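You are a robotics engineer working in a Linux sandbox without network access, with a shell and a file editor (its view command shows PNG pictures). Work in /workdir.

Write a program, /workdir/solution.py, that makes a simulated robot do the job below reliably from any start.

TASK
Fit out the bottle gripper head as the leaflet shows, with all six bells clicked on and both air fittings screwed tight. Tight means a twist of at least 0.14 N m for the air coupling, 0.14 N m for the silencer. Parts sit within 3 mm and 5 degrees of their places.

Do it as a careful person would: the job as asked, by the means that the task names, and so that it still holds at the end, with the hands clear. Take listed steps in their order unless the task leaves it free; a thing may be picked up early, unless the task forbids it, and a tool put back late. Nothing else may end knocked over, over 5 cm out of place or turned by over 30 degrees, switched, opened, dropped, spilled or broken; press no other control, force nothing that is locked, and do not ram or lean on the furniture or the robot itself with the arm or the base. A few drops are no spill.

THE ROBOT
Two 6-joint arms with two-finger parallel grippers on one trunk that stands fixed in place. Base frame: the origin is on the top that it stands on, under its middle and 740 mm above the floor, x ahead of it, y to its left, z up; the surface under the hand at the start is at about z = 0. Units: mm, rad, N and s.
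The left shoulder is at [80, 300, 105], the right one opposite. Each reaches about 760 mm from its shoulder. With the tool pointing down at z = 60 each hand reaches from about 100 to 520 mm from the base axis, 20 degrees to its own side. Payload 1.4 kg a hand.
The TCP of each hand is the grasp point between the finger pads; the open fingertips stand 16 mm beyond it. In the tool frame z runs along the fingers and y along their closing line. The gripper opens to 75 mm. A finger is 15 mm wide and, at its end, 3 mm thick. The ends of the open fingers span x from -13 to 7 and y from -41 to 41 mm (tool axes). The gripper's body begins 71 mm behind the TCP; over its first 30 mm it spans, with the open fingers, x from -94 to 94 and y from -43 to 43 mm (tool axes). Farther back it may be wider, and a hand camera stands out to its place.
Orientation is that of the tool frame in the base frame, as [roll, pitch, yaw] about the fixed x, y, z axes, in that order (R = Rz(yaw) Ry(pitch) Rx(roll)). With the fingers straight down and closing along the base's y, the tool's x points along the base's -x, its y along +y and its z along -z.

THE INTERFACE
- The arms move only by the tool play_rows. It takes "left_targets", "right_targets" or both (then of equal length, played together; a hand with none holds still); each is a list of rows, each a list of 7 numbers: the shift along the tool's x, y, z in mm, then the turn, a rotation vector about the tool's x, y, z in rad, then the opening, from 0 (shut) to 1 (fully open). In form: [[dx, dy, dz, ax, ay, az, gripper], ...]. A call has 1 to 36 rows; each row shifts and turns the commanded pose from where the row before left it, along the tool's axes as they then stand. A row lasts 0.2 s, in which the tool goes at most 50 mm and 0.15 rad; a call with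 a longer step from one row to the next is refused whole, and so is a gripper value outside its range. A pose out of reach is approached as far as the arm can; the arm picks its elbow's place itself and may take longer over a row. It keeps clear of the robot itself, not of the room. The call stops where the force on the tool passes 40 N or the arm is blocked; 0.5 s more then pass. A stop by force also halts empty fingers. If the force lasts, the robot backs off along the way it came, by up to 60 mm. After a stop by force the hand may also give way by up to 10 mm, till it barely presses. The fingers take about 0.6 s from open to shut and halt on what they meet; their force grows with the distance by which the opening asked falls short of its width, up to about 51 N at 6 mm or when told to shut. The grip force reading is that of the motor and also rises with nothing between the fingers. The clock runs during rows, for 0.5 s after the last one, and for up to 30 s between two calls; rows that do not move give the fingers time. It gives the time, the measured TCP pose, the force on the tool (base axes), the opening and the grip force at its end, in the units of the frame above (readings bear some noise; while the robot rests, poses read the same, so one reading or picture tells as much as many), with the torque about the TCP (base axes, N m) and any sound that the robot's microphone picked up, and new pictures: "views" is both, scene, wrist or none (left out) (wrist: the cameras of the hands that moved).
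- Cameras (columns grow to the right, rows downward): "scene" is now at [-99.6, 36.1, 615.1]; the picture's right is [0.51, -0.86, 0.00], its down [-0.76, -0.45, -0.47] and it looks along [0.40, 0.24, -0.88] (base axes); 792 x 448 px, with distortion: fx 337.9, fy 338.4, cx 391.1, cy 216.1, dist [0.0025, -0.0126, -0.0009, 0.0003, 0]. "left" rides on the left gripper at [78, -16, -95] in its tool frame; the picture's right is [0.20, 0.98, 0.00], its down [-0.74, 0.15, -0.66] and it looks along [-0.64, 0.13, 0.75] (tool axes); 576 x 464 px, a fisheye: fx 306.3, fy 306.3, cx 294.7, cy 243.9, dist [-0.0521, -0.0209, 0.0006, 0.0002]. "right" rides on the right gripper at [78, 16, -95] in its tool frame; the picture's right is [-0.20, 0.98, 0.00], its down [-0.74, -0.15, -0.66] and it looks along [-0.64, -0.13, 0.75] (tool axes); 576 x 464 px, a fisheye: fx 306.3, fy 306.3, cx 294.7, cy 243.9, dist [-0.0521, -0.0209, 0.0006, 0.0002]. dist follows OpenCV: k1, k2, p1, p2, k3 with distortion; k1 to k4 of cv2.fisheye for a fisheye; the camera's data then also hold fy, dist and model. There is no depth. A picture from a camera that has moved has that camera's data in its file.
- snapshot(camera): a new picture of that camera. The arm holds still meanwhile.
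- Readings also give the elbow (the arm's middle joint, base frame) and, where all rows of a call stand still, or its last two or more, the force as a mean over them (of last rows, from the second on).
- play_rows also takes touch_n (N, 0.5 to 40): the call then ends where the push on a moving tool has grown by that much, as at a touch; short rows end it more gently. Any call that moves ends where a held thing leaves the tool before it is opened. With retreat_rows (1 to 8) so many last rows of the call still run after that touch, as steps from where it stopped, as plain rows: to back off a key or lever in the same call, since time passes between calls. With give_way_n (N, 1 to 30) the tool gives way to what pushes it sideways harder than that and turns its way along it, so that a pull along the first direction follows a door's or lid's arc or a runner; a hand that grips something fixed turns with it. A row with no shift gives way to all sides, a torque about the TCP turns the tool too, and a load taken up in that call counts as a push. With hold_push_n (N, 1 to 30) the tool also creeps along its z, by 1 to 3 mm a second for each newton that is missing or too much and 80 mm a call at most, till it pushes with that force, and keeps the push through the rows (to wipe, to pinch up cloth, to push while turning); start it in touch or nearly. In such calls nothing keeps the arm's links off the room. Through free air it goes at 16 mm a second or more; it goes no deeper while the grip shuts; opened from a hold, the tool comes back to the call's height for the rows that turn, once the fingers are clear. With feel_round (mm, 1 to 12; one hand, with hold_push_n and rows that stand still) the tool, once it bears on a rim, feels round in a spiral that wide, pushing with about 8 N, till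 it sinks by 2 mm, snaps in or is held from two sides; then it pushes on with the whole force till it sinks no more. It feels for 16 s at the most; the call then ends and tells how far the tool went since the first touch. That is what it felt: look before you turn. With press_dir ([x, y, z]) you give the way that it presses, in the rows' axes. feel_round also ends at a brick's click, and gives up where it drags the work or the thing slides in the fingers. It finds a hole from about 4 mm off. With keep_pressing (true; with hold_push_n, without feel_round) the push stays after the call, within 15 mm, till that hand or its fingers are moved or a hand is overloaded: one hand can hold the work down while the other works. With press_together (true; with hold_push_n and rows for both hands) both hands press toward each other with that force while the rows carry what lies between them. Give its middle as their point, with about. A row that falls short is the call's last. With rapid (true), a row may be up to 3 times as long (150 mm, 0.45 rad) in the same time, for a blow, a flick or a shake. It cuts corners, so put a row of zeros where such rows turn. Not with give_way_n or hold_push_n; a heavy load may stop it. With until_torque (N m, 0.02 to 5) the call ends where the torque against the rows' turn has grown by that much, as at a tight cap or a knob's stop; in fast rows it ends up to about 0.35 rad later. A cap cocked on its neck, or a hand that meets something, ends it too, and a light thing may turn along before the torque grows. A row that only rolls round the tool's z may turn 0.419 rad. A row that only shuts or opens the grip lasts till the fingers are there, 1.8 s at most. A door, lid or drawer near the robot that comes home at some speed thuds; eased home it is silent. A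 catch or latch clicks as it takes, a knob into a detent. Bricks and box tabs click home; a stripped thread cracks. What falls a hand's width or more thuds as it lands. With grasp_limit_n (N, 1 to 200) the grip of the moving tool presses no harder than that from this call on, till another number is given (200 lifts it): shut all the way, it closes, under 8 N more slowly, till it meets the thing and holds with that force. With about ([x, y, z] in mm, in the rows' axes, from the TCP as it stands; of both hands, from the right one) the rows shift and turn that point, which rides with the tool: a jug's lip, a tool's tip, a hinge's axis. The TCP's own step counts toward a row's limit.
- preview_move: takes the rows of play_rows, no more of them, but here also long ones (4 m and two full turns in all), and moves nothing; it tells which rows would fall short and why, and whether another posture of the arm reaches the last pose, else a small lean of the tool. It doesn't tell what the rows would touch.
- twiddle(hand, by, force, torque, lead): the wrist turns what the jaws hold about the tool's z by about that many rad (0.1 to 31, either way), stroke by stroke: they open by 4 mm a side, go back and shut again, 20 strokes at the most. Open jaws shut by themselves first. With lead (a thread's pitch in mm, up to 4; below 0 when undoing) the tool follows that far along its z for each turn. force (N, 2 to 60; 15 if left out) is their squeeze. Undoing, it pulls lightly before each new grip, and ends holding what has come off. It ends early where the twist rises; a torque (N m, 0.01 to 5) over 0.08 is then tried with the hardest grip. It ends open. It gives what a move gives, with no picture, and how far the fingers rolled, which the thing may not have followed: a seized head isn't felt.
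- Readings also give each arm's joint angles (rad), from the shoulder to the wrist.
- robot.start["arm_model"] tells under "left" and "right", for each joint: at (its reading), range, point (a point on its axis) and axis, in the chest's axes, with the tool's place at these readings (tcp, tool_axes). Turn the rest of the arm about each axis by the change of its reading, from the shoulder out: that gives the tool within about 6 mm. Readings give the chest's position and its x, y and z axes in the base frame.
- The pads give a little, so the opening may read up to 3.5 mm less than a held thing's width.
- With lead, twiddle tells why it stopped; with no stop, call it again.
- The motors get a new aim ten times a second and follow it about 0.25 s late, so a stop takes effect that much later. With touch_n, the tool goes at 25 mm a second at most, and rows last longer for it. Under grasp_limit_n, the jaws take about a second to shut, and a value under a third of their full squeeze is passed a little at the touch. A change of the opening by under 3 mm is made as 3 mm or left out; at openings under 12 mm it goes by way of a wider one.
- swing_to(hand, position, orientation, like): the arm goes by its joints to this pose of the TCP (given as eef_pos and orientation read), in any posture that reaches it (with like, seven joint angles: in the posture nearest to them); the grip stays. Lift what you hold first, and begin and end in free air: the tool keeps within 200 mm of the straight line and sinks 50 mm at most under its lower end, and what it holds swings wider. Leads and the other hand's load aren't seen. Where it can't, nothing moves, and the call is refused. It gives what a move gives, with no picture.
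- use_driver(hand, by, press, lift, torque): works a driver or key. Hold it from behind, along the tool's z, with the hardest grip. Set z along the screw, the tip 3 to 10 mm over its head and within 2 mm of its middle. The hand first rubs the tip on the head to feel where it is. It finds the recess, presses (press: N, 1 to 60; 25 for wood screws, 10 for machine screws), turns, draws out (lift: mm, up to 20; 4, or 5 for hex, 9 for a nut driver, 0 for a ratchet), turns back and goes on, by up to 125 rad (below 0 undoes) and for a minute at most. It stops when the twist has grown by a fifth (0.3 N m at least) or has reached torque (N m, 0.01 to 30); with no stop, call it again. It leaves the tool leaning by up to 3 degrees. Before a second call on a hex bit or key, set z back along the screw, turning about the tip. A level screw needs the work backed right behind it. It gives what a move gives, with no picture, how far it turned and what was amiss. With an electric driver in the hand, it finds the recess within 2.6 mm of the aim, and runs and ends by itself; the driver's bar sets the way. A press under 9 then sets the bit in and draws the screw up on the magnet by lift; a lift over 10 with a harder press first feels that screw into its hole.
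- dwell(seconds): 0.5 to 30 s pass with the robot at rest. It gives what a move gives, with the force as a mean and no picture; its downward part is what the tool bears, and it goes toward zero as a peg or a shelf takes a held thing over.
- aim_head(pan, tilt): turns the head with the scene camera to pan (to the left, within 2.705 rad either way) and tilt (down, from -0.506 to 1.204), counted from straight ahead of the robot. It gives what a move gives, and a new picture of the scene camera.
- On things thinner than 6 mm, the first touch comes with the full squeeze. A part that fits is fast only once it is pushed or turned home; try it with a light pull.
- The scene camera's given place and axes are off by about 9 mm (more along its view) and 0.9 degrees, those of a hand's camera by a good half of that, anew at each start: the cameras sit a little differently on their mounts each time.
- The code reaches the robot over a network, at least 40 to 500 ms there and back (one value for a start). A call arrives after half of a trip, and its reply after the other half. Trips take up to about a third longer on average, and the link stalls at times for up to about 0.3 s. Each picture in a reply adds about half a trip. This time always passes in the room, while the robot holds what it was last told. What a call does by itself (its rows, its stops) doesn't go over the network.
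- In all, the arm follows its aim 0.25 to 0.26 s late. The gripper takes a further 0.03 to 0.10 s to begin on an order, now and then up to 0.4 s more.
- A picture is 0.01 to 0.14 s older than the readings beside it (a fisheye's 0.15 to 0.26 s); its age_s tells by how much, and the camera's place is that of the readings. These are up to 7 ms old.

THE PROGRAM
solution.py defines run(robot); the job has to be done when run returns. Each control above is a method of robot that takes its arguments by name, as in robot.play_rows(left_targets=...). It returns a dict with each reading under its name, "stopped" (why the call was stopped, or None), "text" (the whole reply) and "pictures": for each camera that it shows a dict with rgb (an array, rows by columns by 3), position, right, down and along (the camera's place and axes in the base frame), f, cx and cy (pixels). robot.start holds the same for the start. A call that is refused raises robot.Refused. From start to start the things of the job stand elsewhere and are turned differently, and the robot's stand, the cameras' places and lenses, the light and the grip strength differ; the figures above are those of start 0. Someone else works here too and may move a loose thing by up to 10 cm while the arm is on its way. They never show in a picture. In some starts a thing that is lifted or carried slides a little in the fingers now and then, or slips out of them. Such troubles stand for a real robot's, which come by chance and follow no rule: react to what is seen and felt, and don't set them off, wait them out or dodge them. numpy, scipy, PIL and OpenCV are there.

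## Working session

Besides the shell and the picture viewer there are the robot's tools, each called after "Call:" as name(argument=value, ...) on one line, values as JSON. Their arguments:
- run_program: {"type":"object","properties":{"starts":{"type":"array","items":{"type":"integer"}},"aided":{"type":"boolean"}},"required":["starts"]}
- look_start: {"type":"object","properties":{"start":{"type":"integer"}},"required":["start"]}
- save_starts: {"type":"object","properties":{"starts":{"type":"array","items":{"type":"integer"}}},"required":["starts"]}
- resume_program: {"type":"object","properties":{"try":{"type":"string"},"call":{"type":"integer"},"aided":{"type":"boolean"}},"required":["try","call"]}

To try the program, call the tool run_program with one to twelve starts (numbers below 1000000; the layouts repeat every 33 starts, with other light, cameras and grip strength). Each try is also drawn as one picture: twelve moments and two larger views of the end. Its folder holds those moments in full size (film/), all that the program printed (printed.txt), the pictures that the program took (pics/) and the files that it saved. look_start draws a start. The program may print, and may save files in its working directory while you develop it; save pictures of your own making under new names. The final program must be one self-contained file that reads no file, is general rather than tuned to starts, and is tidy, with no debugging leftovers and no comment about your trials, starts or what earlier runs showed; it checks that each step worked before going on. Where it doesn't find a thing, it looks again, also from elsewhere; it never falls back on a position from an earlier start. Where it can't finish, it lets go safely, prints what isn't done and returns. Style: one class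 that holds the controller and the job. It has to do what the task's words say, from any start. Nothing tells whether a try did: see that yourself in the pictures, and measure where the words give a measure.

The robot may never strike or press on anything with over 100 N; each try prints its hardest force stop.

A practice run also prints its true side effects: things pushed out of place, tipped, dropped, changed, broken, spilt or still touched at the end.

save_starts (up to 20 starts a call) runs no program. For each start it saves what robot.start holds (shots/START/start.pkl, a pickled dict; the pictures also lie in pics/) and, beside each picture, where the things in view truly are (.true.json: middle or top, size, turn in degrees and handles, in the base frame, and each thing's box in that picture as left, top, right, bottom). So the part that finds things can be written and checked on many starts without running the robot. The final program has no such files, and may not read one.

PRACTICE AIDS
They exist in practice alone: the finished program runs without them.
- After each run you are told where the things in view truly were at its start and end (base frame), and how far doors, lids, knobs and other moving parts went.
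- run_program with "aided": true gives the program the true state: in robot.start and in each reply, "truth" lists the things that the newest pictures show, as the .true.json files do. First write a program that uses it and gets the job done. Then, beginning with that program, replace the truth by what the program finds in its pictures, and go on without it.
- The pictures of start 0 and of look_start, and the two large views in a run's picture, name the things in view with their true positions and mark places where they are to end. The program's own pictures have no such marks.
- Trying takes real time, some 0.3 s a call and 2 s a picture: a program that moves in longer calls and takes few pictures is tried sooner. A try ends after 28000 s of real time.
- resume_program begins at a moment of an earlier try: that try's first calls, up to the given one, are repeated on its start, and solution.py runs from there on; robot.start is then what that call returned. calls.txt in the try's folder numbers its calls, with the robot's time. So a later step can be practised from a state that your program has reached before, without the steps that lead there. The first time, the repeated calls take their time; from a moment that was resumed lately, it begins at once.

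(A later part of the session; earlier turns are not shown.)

```bash
cd /workdir && ls && wc -l src/*.py solution.py && ls runs | tail -15
```

```text
build.py
calls.py
cams5.pkl
core.py
crop.py
dev.py
dump.py
e1.py
e2.py
e3.py
ed.py
fake.py
kin.py
lib0.py
mm.py
mont.py
off.py
p1.py
par5.pkl
pics
plates.pkl
q1.py
q2.py
q3.py
q4.py
q5.py
r1.py
r2.py
r3.py
r4.py
runs
s1.py
s2.py
s3.py
s4.py
s5.py
s6.py
selfcol.pkl
selfcol2.pkl
sh.sh
shots
solution.py
src
src_bak1
src_bak10
src_bak11
src_bak12
src_bak2
src_bak3
src_bak4
src_bak5
src_bak6
src_bak7
src_bak8
src_bak9
st.py
st2.py
start0
t1.py
t2.py
t3.py
t4.py
t5.py
t6.py
t7.py
t8.py
t9.py
tools.py
u1.py
u10.py
u11.py
u12.py
u13.py
u14.py
u15.py
u16.py
u17.py
u2.py
u3.py
u4.py
u5.py
u6.py
u7.py
u8.py
u9.py
v
vis0.py
vis1.py
w1.py
w2.py
w3.py
x0.py
x1.py
x10.py
x11.py
x12.py
x13.py
x14.py
x15.py
x2.py
x3.py
x4.py
x5.py
x6.py
x7.py
x8.py
x9.py
   134 src/a_head.py
   148 src/b_geom.py
   497 src/c_vision.py
   228 src/d_room.py
   538 src/e_job.py
   190 src/f_job.py
   458 src/g_job.py
     4 src/z_run.py
  2279 solution.py
  4476 total
029_start5
029_start7
029_start8
030_start112
030_start113
030_start114
030_start115
030_start116
030_start117
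030_start118
030_start119
030_start120
030_start139
030_start140
030_start172
```

```bash
cd /workdir && cat src/a_head.py src/e_job.py
```

```text
"""Fits out the bottle gripper head: six pins, six sleeves, six bells, the air coupling, the silencer.

The arms' readings are some degrees off, so each arm is first calibrated against the head's plate with
its own camera. Parts are then found by colour, measured by fitting their outlines, and steered home
by eye. Lengths are in mm, angles in rad; a pose is a 4 x 4 matrix.
"""
from itertools import product
from types import SimpleNamespace as Record

import cv2
import numpy as np
from scipy.spatial.transform import Rotation

# ---------------------------------------------------------------- the robot

SIDE = {"left": 1, "right": -1}
JOINT_LOW = np.array([-2.583, -1.536, 0.035, -1.536, 0.035, -2.059])
JOINT_HIGH = np.array([3.019, 2.059, 3.054, 1.536, 3.107, 2.059])
FULL_OPENING = 75.0
# A finger from its tip up: tool z, tool x of its swept back edge, thickness.
FINGER = np.array([(15.5, -5.2, 2.7), (5, -14, 4.6), (-4, -22, 6.3), (-13, -30, 8), (-30, -45, 15),
                   (-45, -65, 22), (-55, -88, 25), (-70, -90, 25)])
# Its outline as the hand's camera sees it, from the back edge round the tip: x, y beyond the pad, z.
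FINGERTIP = np.array([(-22.17, 0.31, -3.96), (-5.21, 0.1, 14.74), (5.22, 0.25, 15.07), (6.01, 2.74, 15.08),
                      (5.88, 7.79, -12.29), (5.82, 21.51, -45.01)])
FINGER_FRONT = 6.0
PAD = 8.0  # tool z of the point between the pads that a part is gripped at
LOOKING, CRUISING = 80.0, 160.0  # heights of the tool for a close look at the table, and on its way
LEEWAY = 0.08  # kept between the joints and their limits
YAWS = np.arange(24) * np.pi / 12
LEANS = np.array([-0.62, -0.2, 0.0, 0.17, 0.35, 0.52, 0.68, 0.82])  # of the tool, from straight down
PARKED = np.array([-2.0, 0.0, 1.2, 1.4, 1.57, 0.0])
TUCKED, DRAWN_IN = (-0.3, 1.6, 1.4, 1.57), (-0.6, 1.9, 1.45, 1.57)  # the middle four joints on the way round things
# An arm's errors: joint zeros, base shift and tilt, camera shift and tilt, sag of four joints per N m.
ARM_MEAN = np.r_[np.zeros(18), np.radians([0.03, 0.15, 0.2, 0.5])]
ARM_SPREAD = np.r_[np.radians([1.2, 1.2, 1.2, 2.5, 2.5, 2.5]), [12.0, 12.0, 4.0], np.radians([1.0, 1.2, 1.0]),
                   [3.5] * 3, np.radians([0.4] * 3), np.radians([0.06, 0.12, 0.3, 0.4])]

# The feet of the mast and of an arm as posts (x, y, radius, bore, top), and the mast as balls (x, y, z, radius).
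MAST_FOOT = np.array([(0, 0, 54, 0, 15), (0, 0, 48, 0, 70), (0, 0, 30, 0, 130)])
ARM_FOOT = np.array([(0, 0, 50, 0, 160)] + [(0, y, 40, 0, 9) for y in (-68, -36, 36, 68)])
FOOT_BOX = 36, 100, 56  # half sizes and top of the box round an arm's foot that the robot keeps its fingers out of
MAST = np.linspace((0, 0, 110, 20), (-160, 0, 560, 20), 18)

# ---------------------------------------------------------------- the kit

# The plate is bolted to a bench that stands before a wall; the bench's corners in the plate's frame.
BENCH = np.array([(-375, -650), (475, 650)])
PLATE_HALF = (74.2, 169.3)
PLATE_TOP = 33.7
RIM_TOP = 57.9
PORT_TOP = 38.6
STUD_TOP = 50.1
SOCKETS = [np.array([x, y, 0.0]) for x in (41.26, -41.26) for y in (82.52, 0.0, -82.52)]
FEET = [(x, y, 20, 0, 18) for x in (86, -86) for y in (117, -117)]
# Radius, bore and top of the posts that a socket makes: empty, with its pin, its sleeve, its bell.
STACKS = ([(23, 20, RIM_TOP)], [(23, 20, RIM_TOP), (7, 0, 70)],
          [(23, 0, RIM_TOP), (19, 0, 73)], [(27, 23, 96), (27, 0, 84)])
PORTS = {"coupling": np.array([0.0, 146.0, 0.0]), "silencer": np.array([0.0, -146.0, 0.0])}

# An edge is sought in brightness (either way round) or where a colour, or darkness, ends.
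BRIGHTNESS, BLUE, RED, YELLOW, GREEN, DARK = range(6)


def solid(colour, tubes=(), rings=(), walls=(), inner=()):
    """A turned body: tubes (r, bore, z0, z1) hide things; rings (r, z) and walls (r0, z0, r1, z1) give
    its outline, and inner rings (r, z) show as brightness edges."""
    return Record(colour=colour, tubes=tubes, rings=rings, walls=walls, inner=inner)


SOCKET = solid(BRIGHTNESS, [(22.5, 20.1, PLATE_TOP, RIM_TOP)], walls=[(22.9, 36, 22.9, 55)],
               inner=[(22.5, RIM_TOP), (20.1, RIM_TOP), (22.9, PLATE_TOP)])
AIR_HOLE = solid(DARK, rings=[(2.75, 34.0)])
STUD = solid(YELLOW, [(4.9, 0, PORT_TOP, STUD_TOP)], [(4.9, STUD_TOP)], [(4.9, 41, 4.9, 48)])
PORT = {kind: solid(colour, [(15.8, 0, 34.0, PORT_TOP)], [(15.8, 34.0), (16.1, PORT_TOP)])
        for kind, colour in (("coupling", GREEN), ("silencer", DARK))}
# Seen from above, the rim of a pin's flange is too dark to show as blue.
PIN, PIN_FROM_ABOVE = ([solid(BLUE, [(18.85, 0, low, 4.2), (6.37, 0, 4.2, 33.5), (5, 0, 33.5, 35.6)],
                              [(18.85, low), (18.85, 4.2), (6.37, 33.5), (5, 35.6)], [(6.37, 7, 6.37, 32)])]
                       for low in (0.5, 3.6))
SHAPE = {
    "pin": PIN,
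    "sleeve": [solid(RED, [(18.83, 15, 1.5, 4), (18, 15, 4, 30), (18.83, 15.9, 30, 32.6), (18, 15.9, 32.6, 33.9)],
                     [(18.83, 1.5), (18.83, 32.6)], [(18, 6, 18, 28)], [(15.9, 33.9)])],
    "bell": [solid(YELLOW, [(26.5, 24.15, 0.3, 49.25)], [(26.6, 0.3), (26.7, 49.25)],
                   [(26.55, 2, 26.55, 47)], [(24.15, 49.8)])],
    "coupling": [solid(GREEN, [(13.35, 0, 0.3, 22)], [(13.35, 0.3), (13.35, 22)], [(13.35, 2, 13.35, 20)]),
                 solid(YELLOW, [(6.9, 0, 22, 27.6), (4.8, 0, 27.6, 34.5), (5.6, 0, 34.5, 37.2), (4.3, 0, 37.2, 43.3)],
                       [(6.9, 22), (6.9, 27.6), (5.6, 34.5), (5.6, 37.2), (4.3, 43.3)],
                       [(6.9, 23, 6.9, 26.7), (4.8, 29, 4.8, 33), (5.6, 35, 5.6, 36.7), (4.3, 38.5, 4.3, 42.3)],
                       [(4.35, 43.4)])],
    "silencer": [solid(DARK, [(13.35, 0, 0.3, 22)], [(13.35, 0.3), (13.35, 22)], [(13.35, 2, 13.35, 20)]),
                 solid(RED, [(10.9, 0, 22, 23), (9.4, 0, 23, 33), (7.9, 0, 33, 45)], [(11, 22.1), (7.9, 45)],
                       [(10.8, 23, 8, 43.8)], [(7.95, 45.1)])],
}


def grasp(height, width, aside=0.0, shut=0.0, squash=1.0, endwise=False):
    """A grip at some height of a part's axis, or so far aside of it, that shuts across the axis or along it: the
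    width there, the opening that holds it, and the share of its width that a soft part then has."""
    return Record(height=height, width=width, aside=aside, shut=shut, squash=squash, endwise=endwise)


# For each kind of part: radius, height; height and radius of its coloured mark; its grips when standing and when
# lying; the height of its seat, and how far over that it is let go or rests, and comes clear; how far askew it may
# go in; its tilt and height when it lies. A soft sleeve stays round only when it is taken by its wall.
PART = {
    "pin": Record(radius=19, height=36, mark=(10, 13), upright=grasp(28, 12.8), across=grasp(26, 12.8),
                  seat=34.0, rest=0.0, depth=25, askew=0.12, lying=(1.97, 19.0)),
    "sleeve": Record(radius=19, height=34, mark=(17, 20), upright=grasp(32, 5.0, aside=15.8),
                     across=grasp(17, 37.5, shut=22, squash=0.6),
                     seat=39.0, rest=5.0, depth=32, askew=0.04, lying=(1.571, 19.0)),
    "bell": Record(radius=27, height=50, mark=(25, 29), upright=grasp(36, 53.0), across=grasp(25, 53.0),
                   seat=46.2, rest=3.0, depth=27, askew=0.03, lying=(1.571, 27.0)),
    "coupling": Record(radius=14, height=44, mark=(11, 14), upright=grasp(16, 26.5), across=grasp(13, 26.5),
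                       seat=39.8, rest=4.3, depth=10.8, askew=0.02, lying=(1.571, 13.6)),
    "silencer": Record(radius=14, height=48, mark=(34, 11), upright=grasp(16, 26.5), across=grasp(13, 26.5),
                       seat=39.8, rest=4.3, depth=10.8, askew=0.02, lying=(1.571, 13.6)),
}
# Further grips, for a part in a far or cramped spot.
ODD_GRASPS = {
    "pin": [grasp(2.1, 37.7), grasp(2.1, 4.2, aside=16, endwise=True)],
    "sleeve": [PART["sleeve"].upright, grasp(2, 5.0, aside=15.8)],
    "bell": [grasp(40, 53.0), grasp(10, 53.0), grasp(24.8, 49.5, aside=22, endwise=True)],
    "coupling": [grasp(22, 44, endwise=True), grasp(38, 11)],
    "silencer": [grasp(24, 48, endwise=True), grasp(39, 17)],
}
BELL_GROOVES = 39.5, 4.0  # the height of two grooves near a bell's funnel, and their spacing
TIGHT = 0.25  # N m beyond the free-running twist, well over the 0.14 that is asked
PATIENCE = 36  # steps without a part mounted, after which the job is given up
LAYERS = ("pin", "sleeve", "bell")
# The leaflet stands behind the plate: half width, length, lean, and its usual place in the plate's frame.
LEAFLET_HALF, LEAFLET_LENGTH, LEAFLET_LEAN, LEAFLET_PLACE = 212.0, 301.0, 0.54, (243.0, 0.0, 0.0)

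# ---------------------------------------------------------------- the job


class Job:
    """The controller of both arms, what it knows of the table, and the leaflet's steps.

    A step that goes amiss raises RuntimeError; the part is then let go, looked for and tried again."""

    def __init__(self, robot):
        self.robot, self.reply = robot, robot.start
        self.errors = {hand: ARM_MEAN.copy() for hand in SIDE}
        self.doubt = {hand: np.diag(ARM_SPREAD ** 2) for hand in SIDE}
        self.sightings = {hand: [] for hand in SIDE}
        self.opening = {hand: FULL_OPENING for hand in SIDE}
        self.barred = {hand: [] for hand in SIDE}
        self.head_error = np.eye(4)
        self.plate = self.leaflet = self.spots = self.unseen = None
        self.working = self.held = self.last_taken = None
        self.calibrated, self.things, self.failures, self.fitted = [], [], [], []
        self.stages = [0] * len(SOCKETS)
        self.snapped = self.troubled = False
        self.patience = PATIENCE
        self.random = np.random.default_rng(0)

    # ------------------------------------------------------------ moving

    def reading(self, hand):
        turn = Rotation.from_euler("xyz", self.reply[hand + "_orientation"])
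        return pose(self.reply[hand + "_eef_pos"], turn.as_rotvec())

    def angles(self, hand):
        read = np.delete(self.reply[hand + "_joint angles"], 2)
        exact = joints(hand, self.reading(hand))
        return exact if abs(exact - read).max() < 0.03 else read

    def tool(self, hand):
        """Where the tool truly is."""
        return true_tool(hand, self.angles(hand), self.errors[hand])

    def aim(self, hand, T):
        """The joint readings at which the tool truly has the pose(s) T."""
        true = joints(hand, inverse(footing(hand, self.errors[hand])) @ T)
        return true - sagging(hand, true - self.errors[hand][:6], self.errors[hand])

    def play(self, hand, poses=(), rest=0, **options):
        """Plays rows through poses as the arm reads them, then rests; tells why it stopped, if it did."""
        path = [self.reading(hand), *poses]
        steps = [twist(inverse(A) @ B) for A, B in zip(path, path[1:])] + [np.zeros(6)] * rest
        rows = [[*step.tolist(), self.opening[hand] / FULL_OPENING] for step in steps]
        for first in range(0, len(rows), 36):
            self.reply = self.robot.play_rows(**{hand + "_targets": rows[first:first + 36]}, **options)
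            self.snapped |= "snap" in str(self.reply.get("heard"))
            if self.reply["stopped"]:
                return self.reply["stopped"]
        if "would meet" in self.reply["text"] and np.linalg.norm((self.reading(hand) - path[-1])[:3, 3]) > 5:
            self.barred[hand].append(joints(hand, path[-1]))
            raise RuntimeError("the robot is in its own way")

    def glide(self, hand, targets, step=25.0, **options):
        """Goes straight through true poses, slowly when the arm is stretched; tells why it stopped, if it did."""
        q = self.aim(hand, np.array(targets))
        if leeway(q).min() < 0:
            raise RuntimeError("a pose is out of reach")
        poses, step = [self.reading(hand)], min(step, 4 + 100 * min(slack(q).min(), slack(self.angles(hand))))
        for T in links(hand, q)[-1]:
            poses += between(poses[-1], T, step)
        return self.play(hand, poses[1:], **options)

    def move(self, hand, targets, step=25.0):
        """Glides through free air."""
        if self.glide(hand, targets, step):
            raise RuntimeError("a move was stopped: " + self.reply["stopped"])

    def settle(self, hand, T, tolerance=0.6):
        """Makes up for what the soft joints fall short of a pose."""
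        for _ in range(4):
            miss = twist(inverse(self.tool(hand)) @ T)
            if max(np.linalg.norm(miss[:3]), 50 * np.linalg.norm(miss[3:])) > tolerance:
                self.move(hand, [T])

    def grip(self, hand, opening, squeeze=200):
        """Opens or shuts the fingers and tells how wide they stand."""
        self.opening[hand] = min(opening, FULL_OPENING)
        self.play(hand, rest=1, grasp_limit_n=squeeze)
        return self.reply[hand + "_width"]

    def rise(self, hand):
        """Lifts the tool to its cruising height."""
        T = self.tool(hand)
        if T[2, 3] < CRUISING - 10:
            self.move(hand, self.ascents(hand, T[None], 0, 0.04)[0, 3:], 35)

    def route(self, hand, start, goal):
        """Joint angles from start to goal at cruising height: straight, or tucked in where something is in the way."""
        first, last = (np.r_[q[0], TUCKED, q[5]] for q in (start, goal))
        routes = [[], [(start + goal + first + last) / 4], [(first + last) / 2], [first, last],
                  [np.r_[q[0], DRAWN_IN, q[5]] for q in (start, goal)]]
        best, room = None, None if self.leaflet is None else self.room(hand)
        for via in routes if room else [[first, last]]:
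            legs = zip([start, *via], [*via, goal])
            q = np.vstack([joint_line(hand, a, b, 27 if self.held else 44) for a, b in legs])
            gap = np.inf
            if room:
                balls = self.balls(hand, true_tool(hand, q, self.errors[hand]), q)
                gap = min(clearance(room, balls).min(), bottom(balls).min() - 55)
            if best is None or gap > best[0] + 2:
                best = gap, q
            if gap > 18:
                break
        return best[1]

    def swing(self, hand, goal):
        """Goes to joint angles by way of the cruising height."""
        self.rise(hand)
        if self.play(hand, links(hand, self.route(hand, self.angles(hand), goal))[-1]):
            raise RuntimeError("a swing was stopped: " + self.reply["stopped"])

    def headroom(self, hand, way):
        """How much lower each tool pose may be. Loose things get a wide berth, since someone may have moved them."""
        room, steps = self.room(hand), -12.0 * np.arange(1, 16)
        room.posts = np.vstack([room.posts, *[(*middle(thing)[:2], 130, 0, 48) for thing in self.things]])
        floor = 70 if any(self.missing(kind) > 0 for kind in PART) else 28
        drop, free = np.zeros(len(way)), np.arange(len(way))
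        for step in steps:
            T = above(way[free], step)
            q = self.aim(hand, T)
            free, T, q = (each[leeway(q) > LEEWAY] for each in (free, T, q))
< truncated lines 262-417 >
...    return view.pose @ fit.pose

    def learn(self, hand, angles, fit, noise=spread(0.5, 0.3)):
        """Adds a sighting of the plate at these joint angles, or of the fingers, and fits the arm's errors anew."""
        covariance = inverse(fit.information + inverse(spread(30, 10)))
        self.sightings[hand].append(Record(angles=angles, undo=inverse(fit.pose @ untwist(covariance @ fit.pull)),
                                           whiten=inverse(np.linalg.cholesky(covariance + noise))))
        sightings = self.sightings[hand]
        of_plate = np.array([s.angles is not None for s in sightings])
        q = np.array([PARKED if s.angles is None else s.angles for s in sightings])
        undo, whiten = np.array([s.undo for s in sightings]), np.array([s.whiten for s in sightings])

        def misses(x):
            errors = ARM_MEAN + x * ARM_SPREAD
            in_tool = np.where(of_plate[:, None, None], inverse(true_tool(hand, q, errors)) @ self.plate, np.eye(4))
            return np.einsum("nij,nj->ni", whiten, twist(undo @ inverse(camera_mount(hand, errors)) @ in_tool))

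        x = (self.errors[hand] - ARM_MEAN) / ARM_SPREAD
        for robust in (0, 1, 1):
            r = misses(x)
            J = np.stack([(misses(x + 1e-3 * d) - r) / 1e-3 for d in np.eye(22)], -1)
            weight = 1 / (1 + robust * (r ** 2).sum(1) / 15)
            normal = np.einsum("n,nij,nik->jk", weight, J, J) + np.eye(22)
            x = x - np.linalg.solve(normal, np.einsum("n,nij,ni->j", weight, J, r) + x)
        self.errors[hand] = ARM_MEAN + x * ARM_SPREAD
        self.doubt[hand] = inverse(normal) * np.outer(ARM_SPREAD, ARM_SPREAD)

    def outlooks(self, hand, spot, farthest, lowest):
        """Random postures in which the camera has a free view of a spot, and its distances."""
        bearing = -SIDE[hand] * np.arctan2(*(spot - shoulder(hand))[1::-1])
        low, high = (bearing - 1.2, -0.9, 0.5, 0.3, 0.9, -1.9), (bearing + 1.2, 1.2, 2.7, 1.38, 2.25, 1.9)
        q = self.random.uniform(low, high, (90000, 6))
        T = true_tool(hand, q, self.errors[hand])
        cameras, room = T @ camera_mount(hand, self.errors[hand]), self.room(hand)
        x, y, z = np.einsum("nij,ni->jn", cameras[:, :3, :3], spot - cameras[:, :3, 3])
        in_sight = (abs(x) < 0.35 * z) & (abs(y + 0.38 * z) < 0.25 * z) & (z < farthest)
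        usable = np.flatnonzero(in_sight & (leeway(q) > 0.15) & (T[:, 2, 3] > lowest) & (T[:, 2, 2] < -0.72))
        if len(usable):
            usable = usable[clearance(room, self.balls(hand, T[usable], q[usable])) > 35]
        usable = [k for k in usable if not blocked(room, spot[None], cameras[k, :3, 3])[0]]
        return q[usable], z[usable]

    def calibrate(self, hand):
        """Looks at the plate from postures as unlike each other as may be."""
        found = [self.outlooks(hand, carry(self.plate, (0, y, 100)), 420, CRUISING - 5) for y in (-80, 0, 80)]
        q, distance = map(np.concatenate, zip(*found))
        novelty, seen = 1 / (1 + abs(q[:, 5]) + abs(q[:, 4] - np.pi / 2)), 0
        for turn in range(12 if len(q) else 0):
            best = np.argmax(novelty / (distance + 50) ** 1.3)
            self.swing(hand, q[best])
            view = self.look(hand)
            if self.see_plate(view) is not None:
                seen += 1
                self.survey(view)
            if seen == 6:
                return
            apart = np.linalg.norm((q - q[best]) * [1.5, 1, 1, 1, 1.5, 0.7], axis=1)
            novelty = np.minimum(novelty, apart) if turn else apart
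        raise RuntimeError(f"the {hand} hand's camera does not find the plate")

    def overlook(self, pan, pitch=1.1):
        """A picture of the scene camera, with the arms taken out, set right by the plate where that shows."""
        self.reply = self.robot.aim_head(pan=float(pan), tilt=pitch)
        view = develop(self.reply["pictures"]["scene"])
        given, view.hand = view.pose, None
        view.pose = given @ self.head_error
        for hand in SIDE:
            cover_balls(view, arm_balls(hand, self.angles(hand), np.linspace(-1.4, 1.1, 21)))
            cover_balls(view, moved(self.tool(hand), gripper_balls(hand, FULL_OPENING)))
        cover_balls(view, MAST[:14])
        if self.plate is None:
            fit = find_plate(view)
            if fit and fit.score > 0.55:
                T = given @ fit.pose
                self.plate = hinge(2, np.arctan2(T[1, 0], T[0, 0]), T[:3, 3] * [1, 1, 0])
        else:
            fit = locate(view, self.plate_edges(), inverse(view.pose) @ self.plate, spread(4, 0.4))
        if fit and fit.score > 0.55 and fit.count > 300:
            view.pose = self.plate @ inverse(fit.pose)
            self.head_error = inverse(given) @ view.pose
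        return view

    def find_workplace(self):
        """Parks both arms and finds the plate, the leaflet and the parts."""
        for self.working in SIDE:
            self.swing(self.working, PARKED)
        self.working = None
        for pan in self.reply["head pan, tilt"][0], 0.0, 0.6, -0.6, 1.2, -1.2:
            view = self.overlook(pan, 0.95)
            fit = self.plate is not None and find_leaflet(view, self.plate)
            if fit and fit.score > 0.5:
                self.leaflet = view.pose @ fit.pose
                spots = bench_spots(self.plate, 35, 30) + [0, 0, 20]
                spots = spots[clearance(self.room("left"), np.insert(spots, 3, 0, 1)[:, None]) > 12]
                self.spots = np.vstack([spots, carry(self.plate, [(0, y, 70) for y in (-124, -41, 41, 124)])])
                self.unseen = np.ones(len(self.spots))
                self.survey(view)
                return
        raise RuntimeError("the plate and its leaflet are not to be seen")

    def survey(self, view):
        """Brings the list of loose things up to date with what a picture shows."""
        free, eye = view.free.copy(), view.pose[:3, 3]
        self.blank_out(view)
        view.patches, view.reach = colour_masks(view), 400 if view.hand else 1200
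        coloured = np.any(list(view.patches.values()), 0)
        uv = pixels(view, self.spots)
        shown = np.all([lookup(view.free, uv + nudge) for nudge in product((8, -8), repeat=2)], 0)
        shown &= (np.linalg.norm(self.spots - eye, axis=1) < view.reach) & ~blocked(self.room("left"), self.spots, eye)
        self.unseen[shown] *= 0.25
        fixtures = [place + np.vstack([circle(19, 35), circle(19, STUD_TOP)]) for place in PORTS.values()]
        fixtures += [place + circle(23, RIM_TOP) for place, stage in zip(SOCKETS, self.stages) if stage]
        for points, mask in product(fixtures, view.patches.values()):
            cover(mask, pixels(view, carry(self.plate, points)), 2)
        doubted = []
        for thing in sorted(self.things, key=lambda thing: np.linalg.norm(thing.pose[:3, 3] - eye)):
            height, radius = PART[thing.kind].mark
            mark = carry(thing.pose, (0, 0, height))
            uv = pixels(view, mark + self.random.uniform(-0.5, 0.5, (60, 3)) * radius)
            shown, room = lookup(view.free, uv), self.room("left", thing)
            if np.linalg.norm(mark - eye) < view.reach and shown.mean() >= 0.5:
                fit = fit_part(view, thing.kind, thing.pose, whereabouts(thing.kind, thing.pose, 6), room)
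                if convincing(thing.kind, fit, 0.6):
                    self.note(view, thing, fit.pose)
                elif not resting(thing.kind, thing.pose):
                    if view.hand and np.linalg.norm(mark - eye) < 300 and not blocked(room, mark[None], eye)[0]:
                        self.lose_track(thing)
                elif shown.all() and not blocked(room, mark[None], eye)[0]:
                    doubted.append((thing, mark, not lookup(coloured, uv).any()))
        for kind in "bell", "coupling", "sleeve", "pin", "silencer":
            for _ in range(2):
                if not sum(self.discover(view, kind, centre, area) for centre, area in blobs(view.patches[kind], 15)):
                    break
        for thing, mark, gone in doubted:
            if gone or self.missing(thing.kind) < 0:
                self.forget(thing)
                self.suspect(mark, 130)
        view.free = free

    def blank_out(self, view):
        """Takes the leaflet, the mounted parts and the held one out of a picture."""
        board = carry(self.leaflet, leaflet_corners())
        board = np.vstack([np.linspace(board[k], board[k - 1], 12) for k in range(4)])
        ahead = carry(inverse(view.pose), board)[:, 2] > 0
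        if ahead.sum() > 2:
            cv2.fillPoly(view.free.view(np.uint8), [np.rint(pixels(view, board[ahead])).astype(np.int32)], 0)
        held = [(self.held.kind, self.tool(self.working) @ self.held.pose)] if self.held else []
        for kind, T in self.mounted() + held:
            if carry(inverse(view.pose), T[:3, 3])[2] > 0:
                cover_part(view.free, view, kind, T, 4)

    def note(self, view, thing, T):
        """Takes in a sighting of a thing, unless it has been seen there from much closer."""
        distance = np.linalg.norm((T - view.pose)[:3, 3])
        if distance < 1.5 * thing.distance or np.linalg.norm((T - thing.pose)[:3, 3]) > 12:
            thing.pose, thing.distance = T, distance
        self.unseen[np.linalg.norm(self.spots - middle(thing), axis=1) < PART[thing.kind].radius + 15] = 0
        for mask in view.patches.values():
            cover_part(mask, view, thing.kind, T)

    def discover(self, view, kind, centre, area):
        """Tries a coloured patch for a part. One that has gone astray may also lie on the plate or lean on
        something, and takes a close look."""
        height, radius = PART[kind].mark
        mark, astray = ground(view, centre, height)[0], bool(self.last_taken) and self.missing(kind) > 0
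        distance = np.linalg.norm(mark - view.pose[:3, 3])
        share = area / (np.pi * (view.focal[0] * radius / distance) ** 2)
        if not (distance < view.reach and 0.12 < share < 8 and inland(self.plate, mark) > 0):
            return False
        if over_plate(self.plate, mark) and not astray:
            return False
        twin = min(self.things, key=lambda thing: np.linalg.norm(middle(thing) - mark), default=None)
        room, fit = self.room("left", twin if twin and twin.kind == kind else None), None
        if share > 0.3 and (view.hand or not self.last_taken):
            fit = identify(view, kind, centre, 5 + 0.4 * radius * max(share - 1, 0), room)
        if astray and view.hand and distance < 330 and not (fit and fit.score > 0.72):
            anyhow = tumbled(view, kind, centre, room)
            say('  tumbled', kind, fit and round(float(fit.score), 2), anyhow and (round(float(anyhow.score), 2), anyhow.pose[:3, 3].round(), int(np.degrees(tilt(anyhow.pose)))))  #dev
            fit = anyhow if anyhow and anyhow.score > max(0.68, fit.score + 0.15 if fit else 0) else fit
        if convincing(kind, fit, 0.62):
            new = Record(kind=kind, pose=fit.pose, distance=np.inf)
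            same = [thing for thing in self.things if alike(thing, new)]
            if kind == "bell" and any(thing.pose[:3, 2] @ new.pose[:3, 2] < -0.9 for thing in same):
                new.pose = end_over_end(kind, new.pose)
            if astray and view.hand and distance < 330:
                new.pose = right_way_up(view, kind, new.pose)
            self.forget(*same)
            self.things.append(new)
            self.note(view, new, new.pose)
            return True
        if self.missing(kind) > 0 and not (twin and np.linalg.norm(middle(twin) - mark) < 25):
            self.suspect(mark, 40, 2.0)
            self.suspect(ground(view, centre, 70)[0], 45, 2.0 * astray)
        return False

    def forget(self, *gone):
        self.things = [thing for thing in self.things if not any(thing is other for other in gone)]

    def lose_track(self, thing):
        """Gives up what is believed of a thing, to look for it afresh."""
        self.forget(thing)
        self.suspect(middle(thing), 60, 2.0)

    def suspect(self, point, radius, urge=1.0):
        """Marks the bench round a point as worth a look."""
        near = np.linalg.norm((self.spots - point)[:, :2], axis=1) < radius
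        self.unseen[near] = np.maximum(self.unseen[near], urge)

    def seat(self, kind, place):
        return self.plate @ pose(place + [0, 0, PART[kind].seat])

    def mounted(self):
        """Kind and pose of all that sits on the plate."""
        places = [(kind, place) for place, stage in zip(SOCKETS, self.stages) for kind in LAYERS[:stage]]
        places += [(kind, PORTS[kind]) for kind in self.fitted]
        return [(kind, self.seat(kind, place)) for kind, place in places]

    def missing(self, kind):
        """How many parts of this kind are neither mounted, nor held, nor known to be loose."""
        needed = (len(SOCKETS) if kind in LAYERS else 1) - sum(other == kind for other, _ in self.mounted())
        return needed - sum(thing.kind == kind for thing in [*self.things, self.held] if thing)

    def inspect(self, spot):
        """Surveys a spot from a new side, with the nearer hand that gets a free view of it, and gives the picture."""
        hands = sorted(SIDE, key=lambda hand: np.linalg.norm(spot - shoulder(hand)) - 150 * (hand == self.working))
        for hand, lowest in product(hands, (CRUISING - 5, 90)):
            q, distance = self.outlooks(hand, spot, 370, lowest)
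            if len(q):
                self.take_over(hand)
                awkward = distance / 100 + abs(q[:, 5]) / 2 + abs(q[:, 4] - np.pi / 2)
                self.swing(hand, q[np.argmin(awkward + 2 * np.exp(-((q - self.angles(hand)) ** 2).sum(1)))])
                view = self.look(hand)
                if np.linalg.norm(spot - self.plate[:3, 3]) < 250:
                    self.see_plate(view)
                self.survey(view)
                return view

    def search(self):
        """Looks for parts that are not accounted for, where the bench has been seen least: from above,
        then with the hands' cameras."""
        apart = np.linalg.norm(self.spots[:, None] - self.spots, axis=2)
        pans, inspected = [], np.zeros(len(self.spots), bool)
        for _ in range(30):
            self.unseen[inspected] = 0
            if self.unseen.max() < 0.3 or all(self.missing(kind) <= 0 for kind in PART):
                return
            k = np.argmax(self.unseen * (np.exp(-(apart / 70) ** 2) @ self.unseen + 10 * self.unseen))
            pan = np.clip(np.arctan2(self.spots[k, 1], self.spots[k, 0] + 160), -1.3, 1.3)
            say('search', self.spots[k].round(), self.unseen[k], {k: self.missing(k) for k in PART if self.missing(k)})  #dev
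            if all(abs(pan - other) > 0.7 for other in pans):
                pans.append(pan)
                self.survey(self.overlook(pan))
            else:
                self.inspect(self.spots[k])
                inspected |= apart[k] < 55
```

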